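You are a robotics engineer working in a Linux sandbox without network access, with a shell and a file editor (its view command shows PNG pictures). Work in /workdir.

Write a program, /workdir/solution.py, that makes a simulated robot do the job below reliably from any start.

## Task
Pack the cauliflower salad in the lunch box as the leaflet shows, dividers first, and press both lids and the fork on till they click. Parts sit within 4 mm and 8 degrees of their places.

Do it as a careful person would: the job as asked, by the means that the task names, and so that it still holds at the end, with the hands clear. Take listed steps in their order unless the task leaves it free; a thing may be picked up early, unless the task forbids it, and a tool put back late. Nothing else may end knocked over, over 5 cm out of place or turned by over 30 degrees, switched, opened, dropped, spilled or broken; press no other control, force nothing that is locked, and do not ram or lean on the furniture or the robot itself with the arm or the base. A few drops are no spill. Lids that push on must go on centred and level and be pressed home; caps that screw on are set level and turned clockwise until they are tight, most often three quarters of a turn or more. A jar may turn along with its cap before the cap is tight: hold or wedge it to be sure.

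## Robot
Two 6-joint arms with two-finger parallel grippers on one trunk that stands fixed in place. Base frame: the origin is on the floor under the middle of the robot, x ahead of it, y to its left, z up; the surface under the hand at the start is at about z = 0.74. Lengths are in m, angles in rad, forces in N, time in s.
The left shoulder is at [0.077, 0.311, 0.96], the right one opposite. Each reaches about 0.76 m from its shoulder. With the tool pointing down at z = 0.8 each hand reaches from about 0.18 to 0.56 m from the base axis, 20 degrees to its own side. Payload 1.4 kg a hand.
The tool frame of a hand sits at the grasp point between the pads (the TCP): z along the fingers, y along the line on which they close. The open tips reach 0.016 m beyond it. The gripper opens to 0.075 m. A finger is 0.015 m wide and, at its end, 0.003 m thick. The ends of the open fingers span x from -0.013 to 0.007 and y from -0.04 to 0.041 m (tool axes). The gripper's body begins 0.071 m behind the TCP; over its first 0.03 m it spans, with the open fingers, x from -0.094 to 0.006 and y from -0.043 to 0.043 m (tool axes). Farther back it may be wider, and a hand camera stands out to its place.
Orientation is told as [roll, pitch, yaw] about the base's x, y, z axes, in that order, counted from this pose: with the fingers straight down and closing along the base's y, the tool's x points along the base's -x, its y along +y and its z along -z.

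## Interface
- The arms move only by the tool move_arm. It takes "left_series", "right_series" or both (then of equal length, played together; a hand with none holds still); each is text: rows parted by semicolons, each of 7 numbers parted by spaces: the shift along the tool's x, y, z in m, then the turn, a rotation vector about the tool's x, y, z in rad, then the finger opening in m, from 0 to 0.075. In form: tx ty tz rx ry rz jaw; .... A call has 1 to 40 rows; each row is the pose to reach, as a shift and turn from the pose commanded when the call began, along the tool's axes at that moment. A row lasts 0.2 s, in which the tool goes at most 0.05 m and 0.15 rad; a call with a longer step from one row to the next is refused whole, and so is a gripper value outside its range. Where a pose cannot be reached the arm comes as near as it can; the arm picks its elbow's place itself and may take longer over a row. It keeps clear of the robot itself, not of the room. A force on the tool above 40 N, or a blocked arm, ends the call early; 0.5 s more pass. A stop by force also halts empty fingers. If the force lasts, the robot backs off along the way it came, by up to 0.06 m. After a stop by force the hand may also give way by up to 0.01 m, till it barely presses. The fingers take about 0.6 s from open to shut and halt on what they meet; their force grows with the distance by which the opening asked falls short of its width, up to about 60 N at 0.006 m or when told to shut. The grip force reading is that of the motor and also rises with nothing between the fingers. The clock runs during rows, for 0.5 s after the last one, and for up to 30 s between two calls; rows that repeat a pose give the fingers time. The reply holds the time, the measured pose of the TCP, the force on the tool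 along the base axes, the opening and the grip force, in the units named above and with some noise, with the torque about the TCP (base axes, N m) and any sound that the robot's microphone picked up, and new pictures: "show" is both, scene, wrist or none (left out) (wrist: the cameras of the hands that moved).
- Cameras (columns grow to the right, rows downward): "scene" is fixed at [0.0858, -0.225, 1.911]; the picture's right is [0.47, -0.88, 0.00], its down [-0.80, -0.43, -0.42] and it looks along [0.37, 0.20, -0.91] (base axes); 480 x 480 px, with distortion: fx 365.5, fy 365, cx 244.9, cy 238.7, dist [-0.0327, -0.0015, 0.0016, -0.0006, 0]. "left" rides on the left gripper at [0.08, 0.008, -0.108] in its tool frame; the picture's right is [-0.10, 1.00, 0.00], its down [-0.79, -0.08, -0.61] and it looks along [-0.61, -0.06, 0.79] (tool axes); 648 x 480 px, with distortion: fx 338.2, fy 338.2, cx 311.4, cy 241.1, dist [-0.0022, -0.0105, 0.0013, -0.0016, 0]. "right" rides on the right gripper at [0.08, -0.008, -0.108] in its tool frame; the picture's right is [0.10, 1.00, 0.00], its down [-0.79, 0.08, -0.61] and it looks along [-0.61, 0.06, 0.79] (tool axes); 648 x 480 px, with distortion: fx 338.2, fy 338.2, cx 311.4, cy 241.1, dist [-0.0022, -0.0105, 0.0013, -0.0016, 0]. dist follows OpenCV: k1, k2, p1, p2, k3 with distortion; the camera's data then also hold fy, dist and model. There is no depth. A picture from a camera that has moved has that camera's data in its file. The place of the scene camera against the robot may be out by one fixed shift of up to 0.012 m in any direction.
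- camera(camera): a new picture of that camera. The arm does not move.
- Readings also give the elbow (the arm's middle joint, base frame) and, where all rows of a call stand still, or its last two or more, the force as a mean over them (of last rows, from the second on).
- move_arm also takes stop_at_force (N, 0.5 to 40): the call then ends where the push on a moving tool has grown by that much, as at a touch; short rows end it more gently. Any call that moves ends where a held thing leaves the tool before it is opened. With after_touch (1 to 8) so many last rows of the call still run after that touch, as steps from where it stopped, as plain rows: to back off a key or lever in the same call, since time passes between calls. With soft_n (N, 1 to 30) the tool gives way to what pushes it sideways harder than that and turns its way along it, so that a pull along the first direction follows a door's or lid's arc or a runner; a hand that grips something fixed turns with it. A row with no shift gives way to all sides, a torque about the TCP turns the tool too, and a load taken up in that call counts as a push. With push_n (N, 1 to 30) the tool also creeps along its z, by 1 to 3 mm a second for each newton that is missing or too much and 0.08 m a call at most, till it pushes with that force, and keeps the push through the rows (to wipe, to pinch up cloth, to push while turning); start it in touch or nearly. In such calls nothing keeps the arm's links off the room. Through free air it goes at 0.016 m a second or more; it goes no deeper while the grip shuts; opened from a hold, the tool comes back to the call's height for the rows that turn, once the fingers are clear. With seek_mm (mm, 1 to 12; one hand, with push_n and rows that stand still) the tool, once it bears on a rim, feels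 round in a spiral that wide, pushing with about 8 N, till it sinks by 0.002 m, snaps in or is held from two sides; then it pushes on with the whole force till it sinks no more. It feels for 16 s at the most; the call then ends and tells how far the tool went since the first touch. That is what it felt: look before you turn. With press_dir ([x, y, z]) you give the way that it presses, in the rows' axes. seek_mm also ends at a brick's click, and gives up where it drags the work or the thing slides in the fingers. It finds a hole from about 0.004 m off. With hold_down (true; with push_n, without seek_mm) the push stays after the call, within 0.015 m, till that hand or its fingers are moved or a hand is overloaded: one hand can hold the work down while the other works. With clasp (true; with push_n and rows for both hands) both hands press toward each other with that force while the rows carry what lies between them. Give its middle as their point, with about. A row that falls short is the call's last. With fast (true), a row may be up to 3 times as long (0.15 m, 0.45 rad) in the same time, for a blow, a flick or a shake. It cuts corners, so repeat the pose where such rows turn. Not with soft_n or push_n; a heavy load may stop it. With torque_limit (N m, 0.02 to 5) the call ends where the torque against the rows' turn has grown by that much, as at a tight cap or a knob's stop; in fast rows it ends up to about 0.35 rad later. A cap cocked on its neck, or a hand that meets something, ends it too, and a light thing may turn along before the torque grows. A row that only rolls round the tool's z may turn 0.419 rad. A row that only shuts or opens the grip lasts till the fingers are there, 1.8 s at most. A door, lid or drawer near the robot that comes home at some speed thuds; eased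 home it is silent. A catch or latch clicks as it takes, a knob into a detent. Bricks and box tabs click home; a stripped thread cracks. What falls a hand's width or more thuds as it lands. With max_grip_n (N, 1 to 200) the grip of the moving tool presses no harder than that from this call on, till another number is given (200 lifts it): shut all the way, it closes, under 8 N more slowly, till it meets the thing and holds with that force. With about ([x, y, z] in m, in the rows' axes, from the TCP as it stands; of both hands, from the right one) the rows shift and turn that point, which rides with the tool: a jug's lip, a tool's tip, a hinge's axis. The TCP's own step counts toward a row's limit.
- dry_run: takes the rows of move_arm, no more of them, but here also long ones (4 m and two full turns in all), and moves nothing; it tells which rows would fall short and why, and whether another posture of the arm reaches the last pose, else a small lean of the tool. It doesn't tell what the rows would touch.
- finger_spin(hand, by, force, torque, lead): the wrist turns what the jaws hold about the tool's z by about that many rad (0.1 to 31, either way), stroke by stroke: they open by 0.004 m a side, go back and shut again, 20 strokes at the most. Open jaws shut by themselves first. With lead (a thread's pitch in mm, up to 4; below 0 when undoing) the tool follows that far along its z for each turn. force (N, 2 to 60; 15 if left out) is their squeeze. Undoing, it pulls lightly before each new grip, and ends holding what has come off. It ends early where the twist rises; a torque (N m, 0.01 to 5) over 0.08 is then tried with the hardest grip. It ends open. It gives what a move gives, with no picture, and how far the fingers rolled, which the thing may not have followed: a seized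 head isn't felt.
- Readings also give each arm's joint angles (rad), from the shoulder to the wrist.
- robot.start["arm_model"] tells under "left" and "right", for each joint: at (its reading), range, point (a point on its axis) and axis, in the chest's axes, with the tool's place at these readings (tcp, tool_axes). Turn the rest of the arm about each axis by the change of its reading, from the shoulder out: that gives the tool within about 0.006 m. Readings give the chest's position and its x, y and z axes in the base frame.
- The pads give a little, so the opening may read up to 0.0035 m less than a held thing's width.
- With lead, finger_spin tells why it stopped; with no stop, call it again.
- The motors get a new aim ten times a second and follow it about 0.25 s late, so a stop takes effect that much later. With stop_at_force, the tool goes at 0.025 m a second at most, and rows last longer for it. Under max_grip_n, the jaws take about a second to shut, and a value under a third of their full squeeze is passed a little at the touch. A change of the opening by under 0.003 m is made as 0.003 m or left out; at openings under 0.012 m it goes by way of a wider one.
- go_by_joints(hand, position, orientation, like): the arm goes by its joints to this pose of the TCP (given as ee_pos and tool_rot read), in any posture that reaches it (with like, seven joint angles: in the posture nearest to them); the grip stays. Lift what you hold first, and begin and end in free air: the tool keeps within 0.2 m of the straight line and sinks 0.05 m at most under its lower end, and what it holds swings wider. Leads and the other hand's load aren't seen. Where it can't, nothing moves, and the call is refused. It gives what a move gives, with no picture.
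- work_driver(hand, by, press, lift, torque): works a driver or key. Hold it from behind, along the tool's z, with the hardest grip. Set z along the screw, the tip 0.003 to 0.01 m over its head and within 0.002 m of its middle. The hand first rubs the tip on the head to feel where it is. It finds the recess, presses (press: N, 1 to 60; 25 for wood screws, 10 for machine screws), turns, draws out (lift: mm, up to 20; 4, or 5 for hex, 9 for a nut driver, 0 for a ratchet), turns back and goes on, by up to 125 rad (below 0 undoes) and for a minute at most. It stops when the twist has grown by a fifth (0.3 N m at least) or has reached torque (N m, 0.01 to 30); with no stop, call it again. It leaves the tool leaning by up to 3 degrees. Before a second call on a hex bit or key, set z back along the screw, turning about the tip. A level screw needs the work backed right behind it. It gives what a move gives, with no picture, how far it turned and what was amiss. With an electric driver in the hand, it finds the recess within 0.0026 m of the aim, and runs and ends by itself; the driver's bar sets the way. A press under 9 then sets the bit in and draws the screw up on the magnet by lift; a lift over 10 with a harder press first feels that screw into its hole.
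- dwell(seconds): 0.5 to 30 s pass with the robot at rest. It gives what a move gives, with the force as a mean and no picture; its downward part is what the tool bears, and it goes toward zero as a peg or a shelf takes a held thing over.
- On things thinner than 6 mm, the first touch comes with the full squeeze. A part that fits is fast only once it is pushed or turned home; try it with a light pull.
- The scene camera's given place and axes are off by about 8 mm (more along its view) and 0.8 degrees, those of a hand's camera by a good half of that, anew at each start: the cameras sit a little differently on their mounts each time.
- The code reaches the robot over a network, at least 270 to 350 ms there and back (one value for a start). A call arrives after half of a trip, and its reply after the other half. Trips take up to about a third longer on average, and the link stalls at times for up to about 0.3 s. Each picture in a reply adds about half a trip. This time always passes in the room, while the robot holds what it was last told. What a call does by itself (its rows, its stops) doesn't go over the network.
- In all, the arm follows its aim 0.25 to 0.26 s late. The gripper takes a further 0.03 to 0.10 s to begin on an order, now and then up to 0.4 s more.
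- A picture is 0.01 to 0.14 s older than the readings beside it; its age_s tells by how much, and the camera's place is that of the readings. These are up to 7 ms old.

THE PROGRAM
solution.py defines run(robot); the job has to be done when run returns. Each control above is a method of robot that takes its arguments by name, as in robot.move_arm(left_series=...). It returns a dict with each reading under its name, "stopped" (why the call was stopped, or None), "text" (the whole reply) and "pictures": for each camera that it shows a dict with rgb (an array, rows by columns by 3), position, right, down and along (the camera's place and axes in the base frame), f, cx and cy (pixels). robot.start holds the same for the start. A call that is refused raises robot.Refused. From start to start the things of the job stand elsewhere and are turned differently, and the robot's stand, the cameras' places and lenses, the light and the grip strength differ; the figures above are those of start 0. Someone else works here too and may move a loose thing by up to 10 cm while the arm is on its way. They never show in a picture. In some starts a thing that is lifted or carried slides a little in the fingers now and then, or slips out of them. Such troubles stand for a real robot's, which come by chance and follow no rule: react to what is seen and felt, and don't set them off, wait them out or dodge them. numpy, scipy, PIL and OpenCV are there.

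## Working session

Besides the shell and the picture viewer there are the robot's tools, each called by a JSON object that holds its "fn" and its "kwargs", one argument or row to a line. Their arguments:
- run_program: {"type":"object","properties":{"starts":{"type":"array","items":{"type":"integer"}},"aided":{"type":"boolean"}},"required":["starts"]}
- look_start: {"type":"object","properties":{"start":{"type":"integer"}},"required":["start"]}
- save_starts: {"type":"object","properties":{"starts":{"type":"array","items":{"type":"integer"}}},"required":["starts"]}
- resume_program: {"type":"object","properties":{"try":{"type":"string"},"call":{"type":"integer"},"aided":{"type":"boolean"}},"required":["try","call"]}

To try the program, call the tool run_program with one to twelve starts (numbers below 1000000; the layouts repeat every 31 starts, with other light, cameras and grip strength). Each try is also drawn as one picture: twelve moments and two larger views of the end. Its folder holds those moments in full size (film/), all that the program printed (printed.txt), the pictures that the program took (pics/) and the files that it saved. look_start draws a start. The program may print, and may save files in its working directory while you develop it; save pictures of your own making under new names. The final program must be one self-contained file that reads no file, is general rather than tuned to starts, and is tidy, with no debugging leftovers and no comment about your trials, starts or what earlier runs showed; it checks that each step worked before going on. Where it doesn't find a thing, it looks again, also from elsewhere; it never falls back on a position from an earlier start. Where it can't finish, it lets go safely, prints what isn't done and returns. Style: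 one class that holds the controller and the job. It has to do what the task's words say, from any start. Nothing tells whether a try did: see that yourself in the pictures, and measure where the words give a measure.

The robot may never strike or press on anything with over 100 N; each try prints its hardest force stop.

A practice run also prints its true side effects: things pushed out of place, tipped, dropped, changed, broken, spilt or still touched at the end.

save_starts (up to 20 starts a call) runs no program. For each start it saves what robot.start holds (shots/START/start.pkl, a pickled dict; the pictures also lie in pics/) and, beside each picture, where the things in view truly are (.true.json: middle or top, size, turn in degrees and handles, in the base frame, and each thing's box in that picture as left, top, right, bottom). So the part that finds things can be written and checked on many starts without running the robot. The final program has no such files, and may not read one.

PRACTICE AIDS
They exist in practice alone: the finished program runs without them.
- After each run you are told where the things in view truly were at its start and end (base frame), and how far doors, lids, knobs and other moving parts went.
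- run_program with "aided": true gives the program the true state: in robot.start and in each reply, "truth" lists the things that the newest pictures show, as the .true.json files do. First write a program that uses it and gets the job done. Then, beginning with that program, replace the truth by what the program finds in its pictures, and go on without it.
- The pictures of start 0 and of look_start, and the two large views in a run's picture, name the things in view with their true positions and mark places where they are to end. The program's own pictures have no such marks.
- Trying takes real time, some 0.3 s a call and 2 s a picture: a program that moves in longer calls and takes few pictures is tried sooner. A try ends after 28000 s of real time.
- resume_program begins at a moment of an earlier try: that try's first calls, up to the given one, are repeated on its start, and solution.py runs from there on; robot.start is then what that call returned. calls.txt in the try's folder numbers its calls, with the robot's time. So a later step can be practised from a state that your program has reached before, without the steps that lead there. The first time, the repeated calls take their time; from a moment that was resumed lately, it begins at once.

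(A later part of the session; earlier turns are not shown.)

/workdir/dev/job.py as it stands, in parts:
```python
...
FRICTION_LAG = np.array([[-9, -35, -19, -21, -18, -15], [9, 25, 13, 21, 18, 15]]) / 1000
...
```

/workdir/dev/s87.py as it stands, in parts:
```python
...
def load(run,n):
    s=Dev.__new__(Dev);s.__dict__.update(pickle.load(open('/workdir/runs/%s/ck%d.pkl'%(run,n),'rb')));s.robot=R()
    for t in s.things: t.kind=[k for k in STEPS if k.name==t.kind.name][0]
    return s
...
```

View /workdir/dev/b.png

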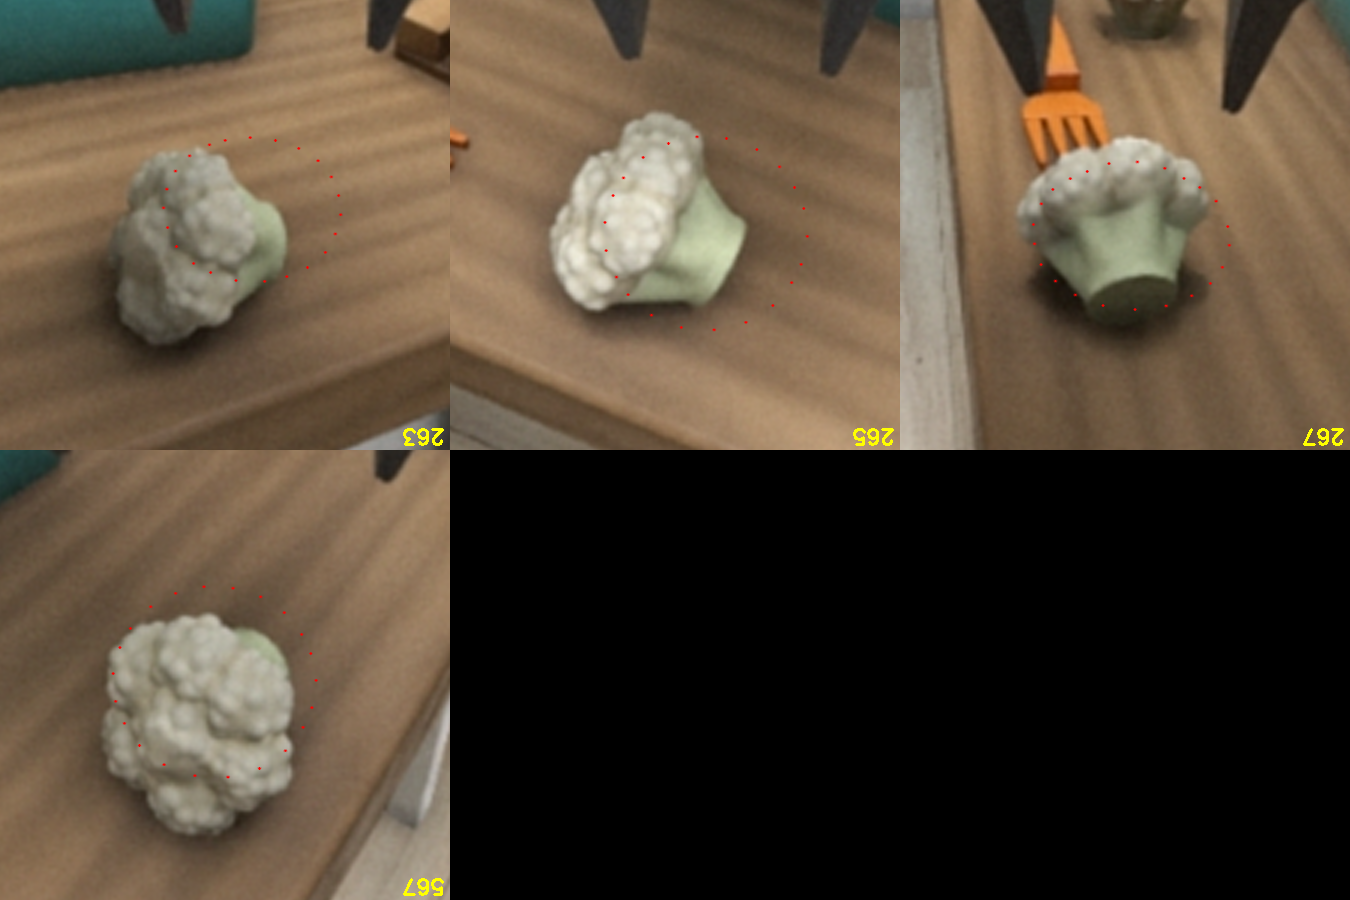

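View /workdir/dev/a.png

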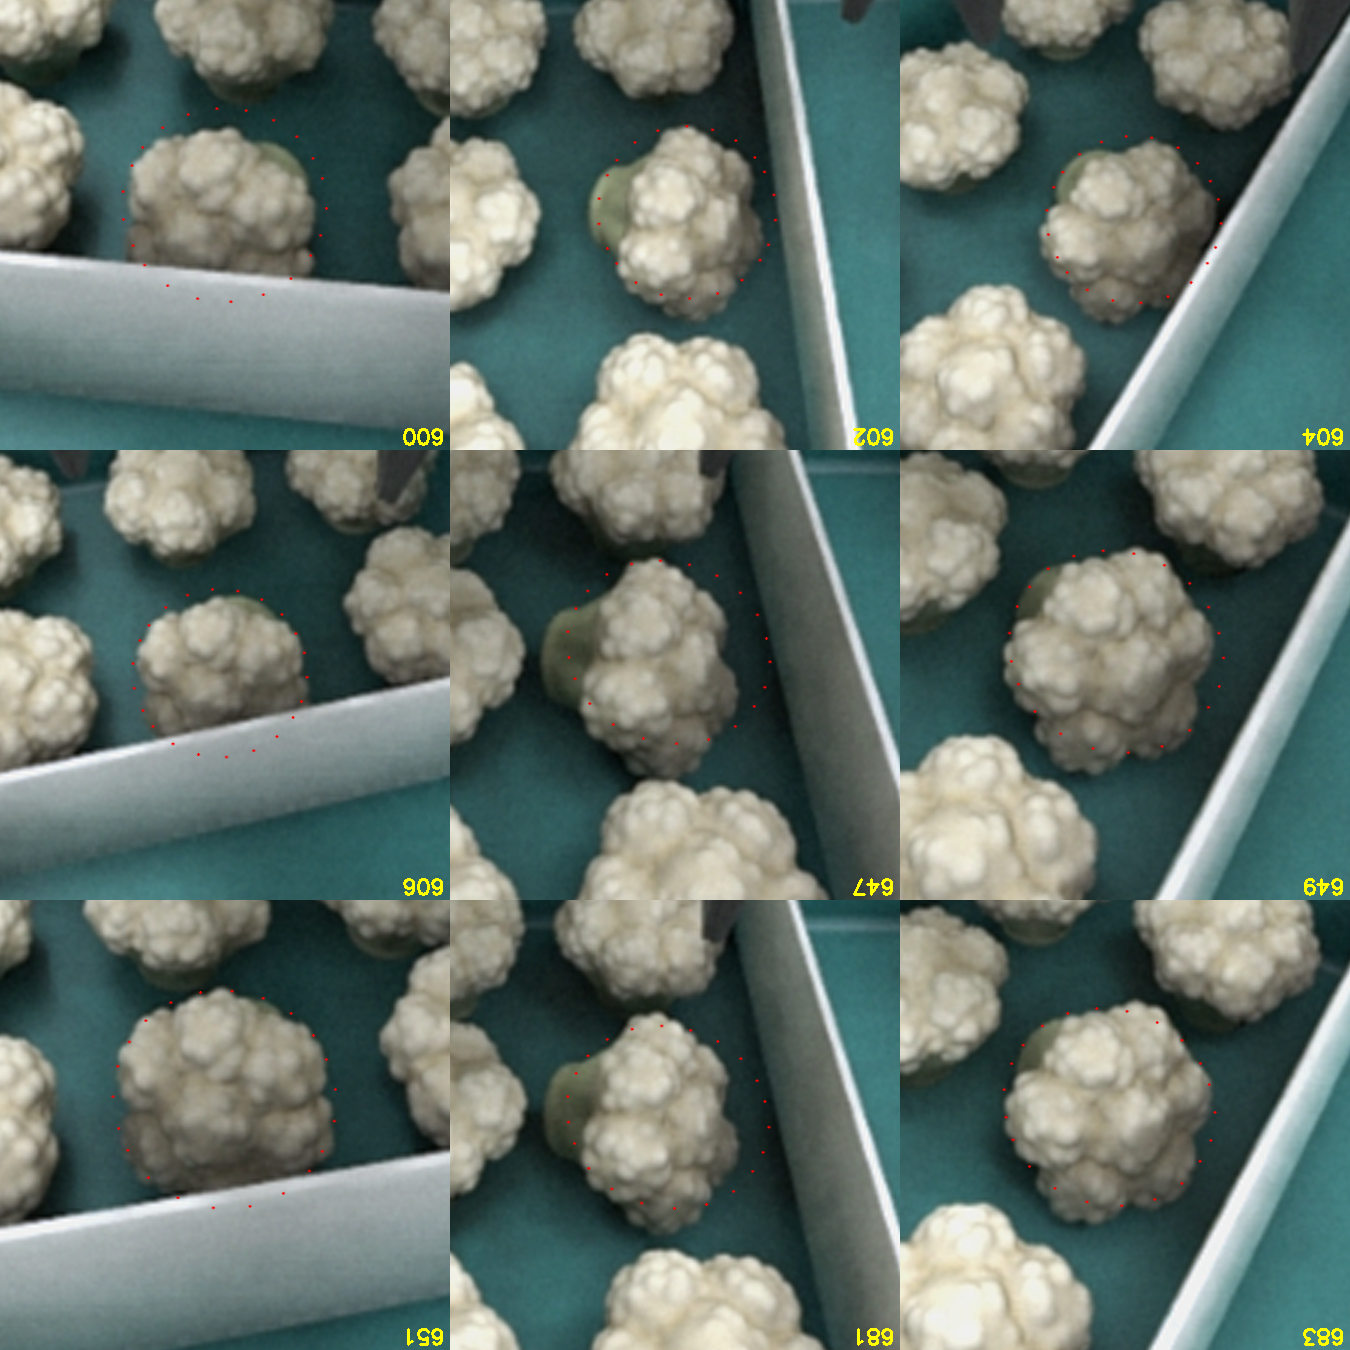

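```bash
cd /workdir/dev; OMP_NUM_THREADS=1 python lagdata.py 033_start41 right 838 854 | tail -16; OMP_NUM_THREADS=1 python lagdata.py 033_start40 left 484 498 | tail -14;  OMP_NUM_THREADS=1 python lagdata.py 033_start39 right 601 612 | tail -11; cat > s89.py <<'EOF'
import glob,re,numpy as np,pickle
from devrun import *
for run in sorted(glob.glob('/workdir/runs/02[4-9]*')+glob.glob('/workdir/runs/03*')):
    D=[]
    for l in open(run+'/printed.txt'):
        m=re.search(r'down \[(.*?)\]',l)
        if m: D.append([float(x) for x in m.group(1).split(',')])
    cks=glob.glob(run+'/ck*.pkl')
    if not D or not cks: continue
    D=np.array(D);D=D[D[:,2]<10];h=np.hypot(D[:,0],D[:,1])
    lag=np.array([[a.lag for a in pickle.load(open(f,'rb'))['arms']] for f in cks]).reshape(-1,2,6)/FRICTION_LAG
    print(run[-11:],len(D),'med %.1f p90 %.1f max %.1f n>3: %d'%(np.median(h),np.percentile(h,90),h.max(),(h>3).sum()),'lag min',lag.min((0,1)).round(1),'max',lag.max((0,1)).round(1))
EOF
OMP_NUM_THREADS=1 python s89.py
```

```text
ck534.pkl [[-9, -35, -28, -17, -13, -6], [9, 28, 9, 27, 30, 19]]
 838 q  0.83 -0.09  0.74 | dq    -0    -5    -1     1     0    -3 | lag    3  -41   -3  -12   22  -13 | F [ 3.  2. -3.]
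 839 q  0.83 -0.09  0.74 | dq     0    -0    -1     0     0    -7 | lag    3  -41   -2  -12   22   -7 | F [ 3.  2. -1.]
 840 q  0.72 -0.19  0.96 | dq    -9  -111  -105   218     1    -3 | lag   -4  -40  -29   23   21   -6 | F [-1.  0. -4.]
 841 q  0.85 -0.43  1.00 | dq  -336   136  -244    48   444 -2245 | lag   -3   27  -25   19   25   -5 | F [-9. -3. -1.]
 843 q  0.85 -0.39  0.96 | dq    -0     1    42   -49    -0    12 | lag   -3   23    8  -14   22   16 | F [1. 1. 2.]
 844 q  0.89 -0.36  0.88 | dq    -2    35    38   -71     1    -1 | lag   -1   28    5   -9   21   15 | F [0. 1. 2.]
 845 q  0.92 -0.33  0.83 | dq     0    33    28   -58     7    -8 | lag   -1   28    8  -15   28   -9 | F [-0.  0.  2.]
 846 q  0.92 -0.33  0.83 | dq    -0     0     1    -0     0    -8 | lag   -1   23    5  -10   22   -5 | F [0. 1. 2.]
 848 q  0.95 -0.32  0.81 | dq    -0    29     6   -21    -0    14 | lag   -1   28   -1  -16   22   19 | F [-3. -1.  4.]
 849 q  0.95 -0.34  0.81 | dq    -0     1   -23     0     2     1 | lag   -0   21  -17  -10   20   12 | F [-7. -2.  1.]
 850 q  0.95 -0.33  0.81 | dq     0     1    11    -1    -1     1 | lag   -1   20   10  -10   21   12 | F [1. 1. 1.]
 851 q  0.95 -0.33  0.81 | dq    -0    -0     5     7     0    -1 | lag   -1   20    1   25   21   12 | F [-0.  0.  1.]
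 852 q  0.95 -0.33  0.80 | dq    -1     1    -0   -12     1    -0 | lag    0   20    1  -11   20   13 | F [ 0. -0.  1.]
 853 q  0.95 -0.33  0.80 | dq     0     0    -0     0    -1     9 | lag   -0   19    1  -10   22   17 | F [-1. -0.  1.]
 854 q  0.95 -0.33  0.80 | dq     0    -1     1     0     1     5 | lag   -0   20    1  -11   21   12 | F [-1.  0.  2.]
ck452.pkl [[-9, -35, -34, -20, -21, -15], [9, 34, 10, 29, 20, 12]]
 484 q  1.03 -0.76  0.98 | dq   -50   270  -505   338  -173   516 | lag   -7   41  -47   36  -16   13 | F [-9.  8. -2.]
 486 q  1.05 -0.77  0.95 | dq     0    19    -9   -25    -1     1 | lag   -8   37  -19  -13   -9    8 | F [-3.  3.  1.]
 487 q  1.06 -0.64  0.83 | dq    -2    13   129  -119     1    -1 | lag   -6   14   -7  -10  -10    9 | F [ 3. -2.  1.]
 488 q  1.09 -0.64  0.79 | dq    -0    28     1   -38    18     1 | lag   -6   35   -8  -10   17    8 | F [0. 0. 2.]
 489 q  1.09 -0.63  0.79 | dq    -0    -1     2    -3    -8    -3 | lag   -5   29  -10   -5  -18  -19 | F [-5.  5.  1.]
 490 q  1.09 -0.63  0.79 | dq    -0     1     1    -0     0   -10 | lag   -5   28  -11   -5  -11  -16 | F [-4.  4.  1.]
 492 q  1.09 -0.59  0.74 | dq    -1     5    42   -48     2    -1 | lag   -4   23    7  -25  -13  -12 | F [ 2. -1.  2.]
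 493 q  1.09 -0.59  0.74 | dq     0    -1     2    -1    -0     0 | lag   -4   24   -4  -15  -13  -12 | F [-0.  1.  1.]
 494 q  1.09 -0.59  0.74 | dq     0     1    -2     1    -2     7 | lag   -4   23   -2  -17  -11   11 | F [ 3. -3.  3.]
 495 q  1.09 -0.59  0.74 | dq     0    -1     2    -1    -2     4 | lag   -5   24   -5   -8  -10   16 | F [-2.  2.  3.]
 496 q  1.09 -0.59  0.74 | dq     0    -1     2    -1    -0     1 | lag   -5   24   -6  -15   -9    8 | F [-4.  4.  2.]
 497 q  1.09 -0.59  0.74 | dq    -0     2    -3    -0     1    -0 | lag   -4   23   -3  -15  -10    8 | F [ 0. -0.  2.]
 498 q  1.02 -0.75  0.96 | dq     1   -70  -155   223    -1     2 | lag   -5  -31  -34   28  -10    6 | F [-1.  1. -3.]
 602 q  1.00 -0.69  1.00 | dq     1    -2     1    -0     2    -3 | lag   -9   27  -18   18  -18   13 | F [ 2. -0.  1.]
 603 q  1.00 -0.65  0.95 | dq    -1     2    38   -47   -13     3 | lag   -4   23   20  -26  -20   11 | F [ 1. -0.  2.]
 604 q  1.02 -0.58  0.87 | dq    -1    17    71   -86     0    -9 | lag   -4   31   10  -19  -15  -17 | F [1. 0. 2.]
 605 q  1.05 -0.58  0.84 | dq     1    28     3   -29     0    -1 | lag   -5   31    7  -15  -15  -11 | F [0. 0. 2.]
 606 q  1.05 -0.58  0.85 | dq    -0     3    -1    14    -3     1 | lag   -5   21    8   12  -11  -12 | F [-4.  2.  2.]
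 607 q  1.05 -0.58  0.85 | dq    -1     1    -4    -1    -0    15 | lag   -4   20  -23   13  -11   12 | F [-9.  2. -0.]
 608 q  1.05 -0.58  0.85 | dq    -1    -0    -3    -2     0     0 | lag   -3   20  -14  -22  -11   11 | F [-7.  2.  1.]
 609 q  1.05 -0.55  0.81 | dq     1     1    30   -39    13   -14 | lag   -4   19   23  -29   11  -15 | F [ 1. -0.  2.]
 610 q  1.07 -0.54  0.79 | dq    -1    23    13   -19     1    -8 | lag   -3   32   -3  -17   10  -15 | F [-2.  1.  2.]
 611 q  1.08 -0.57  0.79 | dq     0     2   -26     1    -0     1 | lag   -3   22   -6  -15   10  -13 | F [-7.  2.  1.]
 612 q  1.08 -0.57  0.79 | dq    -0     0    -0    -1     2    -0 | lag   -3   22   -6  -14    8  -12 | F [-4.  1.  1.]
024_start31 28 med 1.5 p90 3.9 max 5.7 n>3: 6 lag min [1.  0.9 0.4 0.9 1.  1. ] max [1.  1.6 2.7 1.7 1.3 1.4]
024_start32 49 med 1.3 p90 2.7 max 4.8 n>3: 4 lag min [1.  0.4 0.2 0.7 0.4 0.5] max [2.5 1.7 2.9 1.6 2.2 2. ]
024_start33 6 med 1.0 p90 1.9 max 2.3 n>3: 0 lag min [1.  0.9 1.  1.  1.  0.9] max [1.  1.1 1.6 1.6 1.1 1.1]
024_start34 20 med 0.9 p90 2.1 max 2.5 n>3: 0 lag min [1.  0.7 0.6 0.7 1.  0.9] max [1.  1.2 2.1 1.4 1.1 1.1]
025_start33 43 med 1.1 p90 2.9 max 8.1 n>3: 4 lag min [1.  1.  0.6 0.6 0.7 0.9] max [1.2 2.3 3.1 2.9 1.4 1.8]
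025_start34 43 med 1.0 p90 2.0 max 4.0 n>3: 1 lag min [1.  0.6 0.3 0.7 1.  0.7] max [1.  1.3 1.9 1.7 1.2 1.2]
025_start35 43 med 0.9 p90 1.8 max 3.5 n>3: 1 lag min [1.  0.8 0.5 0.6 0.9 0.8] max [1.1 1.3 1.3 1.5 1.1 1.3]
025_start36 41 med 0.9 p90 2.3 max 4.8 n>3: 1 lag min [1.  0.6 0.6 0.8 0.9 0.8] max [1.1 1.4 1.7 1.5 1.4 1.3]
026_start34 15 med 1.0 p90 1.5 max 2.1 n>3: 0 lag min [1.  0.6 0.4 0.7 0.9 0.6] max [1.  1.3 1.6 1.2 1.3 1.2]
027_start37 7 med 0.8 p90 4.8 max 9.3 n>3: 1 lag min [1.  0.9 1.  0.6 1.  0.9] max [1.  1.3 1.9 1.3 1.1 1.3]
028_start37 30 med 1.0 p90 2.4 max 3.9 n>3: 1 lag min [1.  0.7 0.7 0.5 0.9 0.8] max [1.  1.6 2.1 1.5 1.3 1.3]
029_start37 14 med 1.1 p90 3.0 max 3.0 n>3: 1 lag min [1.  0.6 0.9 0.  0.9 0.7] max [1.1 1.5 1.8 1.2 1.7 1.3]
030_start38 19 med 0.9 p90 2.5 max 4.2 n>3: 1 lag min [1.  1.  0.9 1.  0.8 0.9] max [1.  1.4 1.6 1.6 1.2 1. ]
031_start38 14 med 1.0 p90 1.7 max 5.3 n>3: 1 lag min [1.  1.  0.6 0.5 0.9 0.8] max [1.  1.4 1.7 1.3 1.3 1. ]
032_start38 7 med 1.5 p90 2.2 max 2.7 n>3: 0 lag min [1.  0.8 0.5 0.7 1.  0.8] max [1.  1.5 2.4 1.4 1.3 1.2]
033_start39 41 med 1.0 p90 2.4 max 4.9 n>3: 4 lag min [1.  0.8 0.6 0.7 0.9 0.9] max [1.1 1.3 1.9 1.6 1.3 1.3]
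033_start40 28 med 1.0 p90 2.5 max 2.9 n>3: 0 lag min [ 1.   0.8 -0.3  0.5  0.8  0.8] max [1.5 1.5 2.  1.4 1.6 1.2]
033_start41 64 med 1.0 p90 2.7 max 7.3 n>3: 5 lag min [ 1.   0.8 -0.   0.4  0.6  0.4] max [1.3 3.4 3.7 3.3 1.8 1.8]
033_start42 38 med 0.9 p90 1.8 max 3.5 n>3: 1 lag min [0.9 0.8 0.6 0.8 0.8 0.9] max [1.4 1.3 1.9 1.4 1.1 1.3]
```

```bash
cd /workdir/dev && wc -l src/*.py && cat src/a_base.py
```

```text
  302 src/a_base.py
  292 src/b_pics.py
  193 src/c_things.py
  383 src/d_ctrl.py
  206 src/e_find.py
  314 src/f_plan.py
  141 src/g_job.py
 1831 total
"""Packs the cauliflower salad into the lunch box as the leaflet shows.

The arms are soft and their readings are off, so the program first calibrates each arm and hand
camera on the lunch box. It then finds every part in the hand cameras' pictures, plans grips that
are clear of the surroundings, and checks each step by picture, by feel or by its click.

Lengths are in m and angles in rad. A pose is a 4 x 4 matrix; the origin of a thing is the middle
of its underside. The box's x axis points to its far wall, its y axis away from the cup rings.
"""
from types import SimpleNamespace as Record

import cv2
import numpy as np
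from scipy.optimize import least_squares
from scipy.spatial.transform import Rotation

TABLE = 0.74
UP = np.array([0.0, 0.0, 1.0])
OPEN = 0.075
RELAY = 1.5         # the planner's cost of setting a thing down on its way
HOVER = 0.07        # from this far above a grip the hand takes its last look


# ---------------------------------------------------------------------------------- geometry

def frame(rot=np.eye(3), pos=(0.0, 0.0, 0.0)):
    """Poses from rotations and positions, which may both be stacked."""
    shape = np.broadcast_shapes(np.shape(rot)[:-2], np.shape(pos)[:-1])
    pose = np.zeros(shape + (4, 4))
    pose[..., :3, :3], pose[..., :3, 3], pose[..., 3, 3] = rot, pos, 1.0
    return pose


def about(axis, angle):
    """Rotations about the x (0), y (1) or z (2) axis."""
    i, j = (axis + 1) % 3, (axis + 2) % 3
    rot = np.zeros(np.shape(angle) + (3, 3))
    rot[..., axis, axis] = 1.0
    rot[..., i, i] = rot[..., j, j] = np.cos(angle)
    rot[..., j, i], rot[..., i, j] = np.sin(angle), -np.sin(angle)
    return rot


def level(x, y, z, yaw=0.0):
    return frame(about(2, yaw), (x, y, z))


def shift(x=0.0, y=0.0, z=0.0):
    return frame(pos=(x, y, z))


def raised(pose, height):
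    return shift(z=height) @ pose


def inverse(pose):
    return np.linalg.inv(pose)


def apply(pose, points):
    return points @ np.swapaxes(pose[..., :3, :3], -1, -2) + pose[..., None, :3, 3]


def moved(pose, step):
    """The pose shifted by step[:3] and turned about its own origin by the vector step[3:]."""
    return frame(Rotation.from_rotvec(step[3:]).as_matrix() @ pose[:3, :3], pose[:3, 3] + step[:3])


def offset(pose, origin):
    """The step that takes origin to pose: the inverse of moved."""
    turn = Rotation.from_matrix(pose[..., :3, :3] @ np.swapaxes(origin[..., :3, :3], -1, -2))
    return np.concatenate([pose[..., :3, 3] - origin[..., :3, 3], turn.as_rotvec()], -1)


def length(vectors):
    return np.linalg.norm(vectors, axis=-1)


def unit(vectors):
    return vectors / (length(vectors)[..., None] + 1e-12)


def yaw_of(pose):
    return np.arctan2(pose[1, 0], pose[0, 0])


def tilt_of(pose):
    return np.arccos(np.clip(pose[2, 2], -1, 1))


def grid(*axes):
    """All combinations of the values, one to a row."""
    return np.stack(np.meshgrid(*axes, indexing="ij"), -1).reshape(-1, len(axes)).astype(float)


FINGERS_DOWN = np.diag([-1.0, 1.0, -1.0])


def attitude(heading, lean, roll=0.0):
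    """Rotation of the tool; with a lean the fingers point forward along the heading."""
    return about(2, heading) @ about(1, -lean) @ about(0, roll) @ FINGERS_DOWN


def angles_of(tool):
    """Heading, lean and roll of a tool pose."""
    return Rotation.from_matrix(tool[:3, :3] @ FINGERS_DOWN).as_euler("ZYX") * (1, -1, 1)


def line(start, end, step=0.02, turn=0.08):
    """Tool poses from start (left out) to end. A change of heading alone keeps a load level."""
    a, b = angles_of(start), angles_of(end)
    way = end[:3, 3] - start[:3, 3]
    count = int(1.25 * max(length(way) / step, length(b - a) / turn)) + 1
    speed = np.minimum(np.minimum(np.arange(count), np.arange(count)[::-1]) + 0.7, 1 + count / 6)
    share = np.cumsum(speed)[:, None] / speed.sum()
    return frame(attitude(*(a + share * (b - a)).T), start[:3, 3] + share * way)


def solid(pose, size, corner=0.0):
    """An obstacle on this pose: a block, or an upright cylinder if the corners have a radius."""
    half = np.array(size) / 2
    return Record(pose=pose @ shift(z=half[2]), half=half, corner=corner)


def carried(pose, blocks):
    """Solids that are given in the frame of a pose, in the base frame."""
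    return [Record(pose=pose @ block.pose, half=block.half, corner=block.corner) for block in blocks]


def thickened(blocks, point):
    """The solids with each thin wall made thick on the side away from a point, so that a finger
    there cannot seem to reach through it."""
    grown = []
    for block in blocks:
        more = 0.007 * (block.half < 0.002) * (1, 1, 0)
        away = np.sign((block.pose[:3, 3] - point) @ block.pose[:3, :3])
        grown.append(Record(pose=block.pose @ frame(pos=more * away), half=block.half + more, corner=block.corner))
    return grown


def distance(points, block):
    """Signed distance of points from a solid."""
    gap = np.abs((points - block.pose[:3, 3]) @ block.pose[:3, :3]) - block.half
    x, y, z = gap[..., 0] + block.corner, gap[..., 1] + block.corner, gap[..., 2]
    side = np.hypot(np.maximum(x, 0), np.maximum(y, 0)) + np.minimum(np.maximum(x, y), 0) - block.corner
    return np.hypot(np.maximum(side, 0), np.maximum(z, 0)) + np.minimum(np.maximum(side, z), 0)


def nearest(points, blocks, most):
    """The distance of points from the nearest of the solids, as far as it is less than most."""
    least = np.full(points.shape[:-1], float(most))
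    low, high = points.reshape(-1, 3).min(0, initial=9), points.reshape(-1, 3).max(0, initial=-9)
    for block in blocks:
        middle, extent = block.pose[:3, 3], np.abs(block.pose[:3, :3]) @ block.half + most
        if (middle + extent > low).all() and (middle - extent < high).all():
            near = np.abs(points[..., 2] - middle[2]) < extent[2]
            near &= np.abs(points[..., 1] - middle[1]) < extent[1]
            near &= np.abs(points[..., 0] - middle[0]) < extent[0]
            least[near] = np.minimum(least[near], distance(points[near], block))
    return least


def blocked(eye, points, block):
    """Whether the solid lies on the line of sight to each point, and not merely right at the point."""
    start = (eye - block.pose[:3, 3]) @ block.pose[:3, :3]
    way = (points - eye) @ block.pose[:3, :3] + 1e-12
    a, b = (-block.half - start) / way, (block.half - 0.001 * UP - start) / way
    enter, leave = np.minimum(a, b).max(-1), np.maximum(a, b).min(-1)
    if block.corner:
        pace = length(way[:, :2])
        closest = -(way[:, :2] @ start[:2]) / pace ** 2
        miss = length(start[:2] + closest[:, None] * way[:, :2])
        chord = np.sqrt(np.maximum(block.corner ** 2 - miss ** 2, 0)) / pace
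        enter, leave = np.maximum(enter, closest - chord), np.minimum(leave, closest + chord)
    return (enter < leave) & (enter > 0) & (enter < 1 - 0.004 / length(way))


# ---------------------------------------------------------------------------------- the arm

SHOULDER = {"left": np.array([0.06, 0.3, 0.96]), "right": np.array([0.06, -0.3, 0.96])}
UPPER_ARM, FOREARM, WRIST = 0.264, np.array([0.245, 0.0, 0.06]), 0.074
TCP_IN_WRIST = np.array([0.1663, 0.0, -0.044])
TOOL_IN_WRIST = np.array([[0.0, 0.0, 1.0], [0.0, 1.0, 0.0], [-1.0, 0.0, 0.0]])
LINKS = ((2, (0, 0, 0)), (1, (0.02, 0, 0)), (1, (0, 0, UPPER_ARM)), (1, FOREARM), (2, (WRIST, 0, 0)), (0, (0, 0, 0)))
JOINT_LOW = np.array([-2.58, -1.535, -1.03, -1.535, -1.535, -2.059])
JOINT_HIGH = np.array([2.58, 2.059, 1.48, 1.535, 1.535, 2.059])
MIDDLE = np.array([0.0, 0.24, 0.2, 1.13, 0.0, 0.0])
BACKLASH = np.radians([0.155, 0.07, 0.0, 0.08, 0.13, 0.08])
# How far a joint's command must lead it before it moves down (first row) or up.
FRICTION_LAG = np.array([[-9, -35, -19, -21, -18, -15], [9, 25, 13, 21, 18, 15]]) / 1000
JOINT_STIFFNESS = np.array([80.0, 80.0, 80.0, 10.0, 10.0, 10.0])


def chain(side, q):
    """Tool pose, points on the joints' axes and those axes, for (stacked) joint angles."""
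    rot, pos, points, axes = np.eye(3), SHOULDER[side] + 0 * q[..., :3], [], []
    for joint, (axis, link) in enumerate(LINKS):
        pos = pos + rot @ np.array(link)
        rot = rot @ about(axis, q[..., joint])
        points.append(pos)
        axes.append(rot[..., axis])
    return frame(rot @ TOOL_IN_WRIST, pos + rot @ TCP_IN_WRIST), np.stack(points, -2), np.stack(axes, -2)


def forward(side, q):
    return chain(side, q)[0]


def jacobian(side, q, point=None):
    """Motion of a point that rides with the tool (the TCP if none is given) per joint."""
    tool, points, axes = chain(side, q)
    return np.vstack([np.cross(axes, (tool[:3, 3] if point is None else point) - points).T, axes.T])


def backward(side, tool):
    """Joint angles for (stacked) tool poses; NaN where the arm is too short."""
    rot = tool[..., :3, :3] @ TOOL_IN_WRIST.T
    wrist = tool[..., :3, 3] - rot @ TCP_IN_WRIST - SHOULDER[side]
    swing = np.arctan2(wrist[..., 1], wrist[..., 0])
    rot = about(2, -swing) @ rot
    pitch = np.arctan2(-rot[..., 2, 0], rot[..., 0, 0])
    x = length(wrist[..., :2]) - 0.02 - WRIST * np.cos(pitch)
    z = wrist[..., 2] + WRIST * np.sin(pitch)
    fore = length(FOREARM)
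    cosine = (x * x + z * z - UPPER_ARM ** 2 - fore ** 2) / (2 * UPPER_ARM * fore)
    bend = np.arccos(np.where(np.abs(cosine) < 1, cosine, np.nan))
    lift = np.arctan2(x, z) - np.arctan2(fore * np.sin(bend), UPPER_ARM + fore * np.cos(bend))
    elbow = bend - np.arctan2(FOREARM[0], FOREARM[2])
    return np.stack([swing, lift, elbow, pitch - lift - elbow, np.arcsin(np.clip(rot[..., 1, 0], -1, 1)),
                     np.arctan2(-rot[..., 1, 2], rot[..., 1, 1])], -1)


def read_joints(side, reply):
    """Joint angles from a reply, sharpened by the more finely told pose of the tool."""
    a, sign = reply[side + "_joint angles"], 1 if side == "right" else -1
    q = np.array([sign * a[0], a[1], a[3] - np.pi / 2, a[4], sign * (np.pi / 2 - a[5]), sign * a[6]])
    roll, pitch, yaw = reply[side + "_tool_rot"]
    told = frame(attitude(yaw, -pitch, roll), reply[side + "_ee_pos"])
    weight = np.repeat([10.0, 1.7], 3)
    rows = np.vstack([jacobian(side, q) * weight[:, None], np.eye(6)])
    return q + np.linalg.lstsq(rows, np.r_[offset(told, forward(side, q)) * weight, np.zeros(6)], rcond=None)[0]


def joint_errors(errors, q):
    """True less read joint angles: zero offsets, and sag under the weight of the links."""
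    fore = np.cos(q[..., 1] + q[..., 2] - 0.24)
    hand = np.cos(q[..., 1] + q[..., 2] + q[..., 3])
    load = np.zeros(np.shape(q))
    load[..., 3] = 1.35 * hand
    load[..., 2] = load[..., 3] + 5.1 * fore
    load[..., 1] = load[..., 2] + 8.2 * np.sin(q[..., 1])
    return errors[:6] + np.r_[0, errors[17:20], 0, 0] * load


def stand_error(side, errors):
    """The shift and tilt of the arm's foot, given that the TCP is read about right in a middle posture."""
    foot = shift(*SHOULDER[side])
    drift = forward(side, MIDDLE + joint_errors(errors, MIDDLE))[:3, 3] - forward(side, MIDDLE)[:3, 3]
    return moved(foot, np.r_[errors[6:9] - drift, errors[9:11], 0]) @ inverse(foot)


def true_tool(side, errors, q):
    return stand_error(side, errors) @ forward(side, q + joint_errors(errors, q))


def true_mount(mount, errors):
    return moved(mount, errors[11:17])


# Errors of an arm: 6 joint zeros, shift (3) and tilt (2) of its foot, camera mount (6), sag (3).
USUAL_ERRORS = np.r_[np.zeros(17), 0.0008, 0.0, 0.009]
ERROR_SPREAD = np.r_[0.015, 0.015, 0.015, 0.04, 0.04, 0.06, [0.003] * 3, [0.01] * 2, [0.006] * 3, [0.008] * 3, 0.001, 0.001, 0.004]
FINGERTIP = np.array([0.0065, 0.0015, 0.015])       # the corner that the camera sees, from the pad


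def wrist_motor(side, tools):
    """Points on the motor that stands out from the wrist, away from the robot, for (stacked) tool poses."""
    wrist = apply(tools, -TCP_IN_WRIST[None] @ TOOL_IN_WRIST)
    across = unit(np.cross(UP, wrist - SHOULDER[side]))
    axis = unit(np.cross(tools[..., None, :3, 2], across))
    along, around = grid([0.055, 0.091], np.arange(8) * np.pi / 4).T[..., None]
    return wrist + along * axis + 0.031 * (np.cos(around) * across + np.sin(around) * np.cross(axis, across))


def finger(jaw, z):
    """The four corners of a finger's cross-section at each z of the tool frame, in mm."""
    back = np.interp(-z, [-16, 7, 27, 37, 49], [-5, -26, -43, -58, -90])
    thick = np.interp(-z, [-16, 10, 19, 31, 50], [3, 7.5, 11, 16, 25])
    return np.stack([np.c_[x, 500 * jaw + y, z] for x in (0 * z + 7, back) for y in (0 * z, thick)], 1)


def hand_points(jaw):
    """Points on the edges of the fingers, and on the gripper, wrist and camera, in the tool frame."""
    edges = finger(jaw, np.r_[np.arange(16, -50, -3.5), -56]).reshape(-1, 3)
    around = np.linspace(0, 2 * np.pi, 10, endpoint=False)
    rest = [grid([-94, 6], np.linspace(-1, 1, 9) * max(43, 500 * jaw + 15), [-56, -86]),
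            grid(np.linspace(-80, -8, 6), [-43, 43], [-56, -86]),
            (80, 0, -108) + grid([-22, 0, 22], [-26, 0, 26], [-1, 25]) @ about(1, -0.66) * (1, 1, -1)]
    rest += [np.c_[-44 + r * np.cos(around), r * np.sin(around), 0 * around + h]
             for r, h in ((30, -125), (42, -170), (48, -240))]
    return np.vstack([edges, edges * (1, -1, 1)] + rest) / 1000
```

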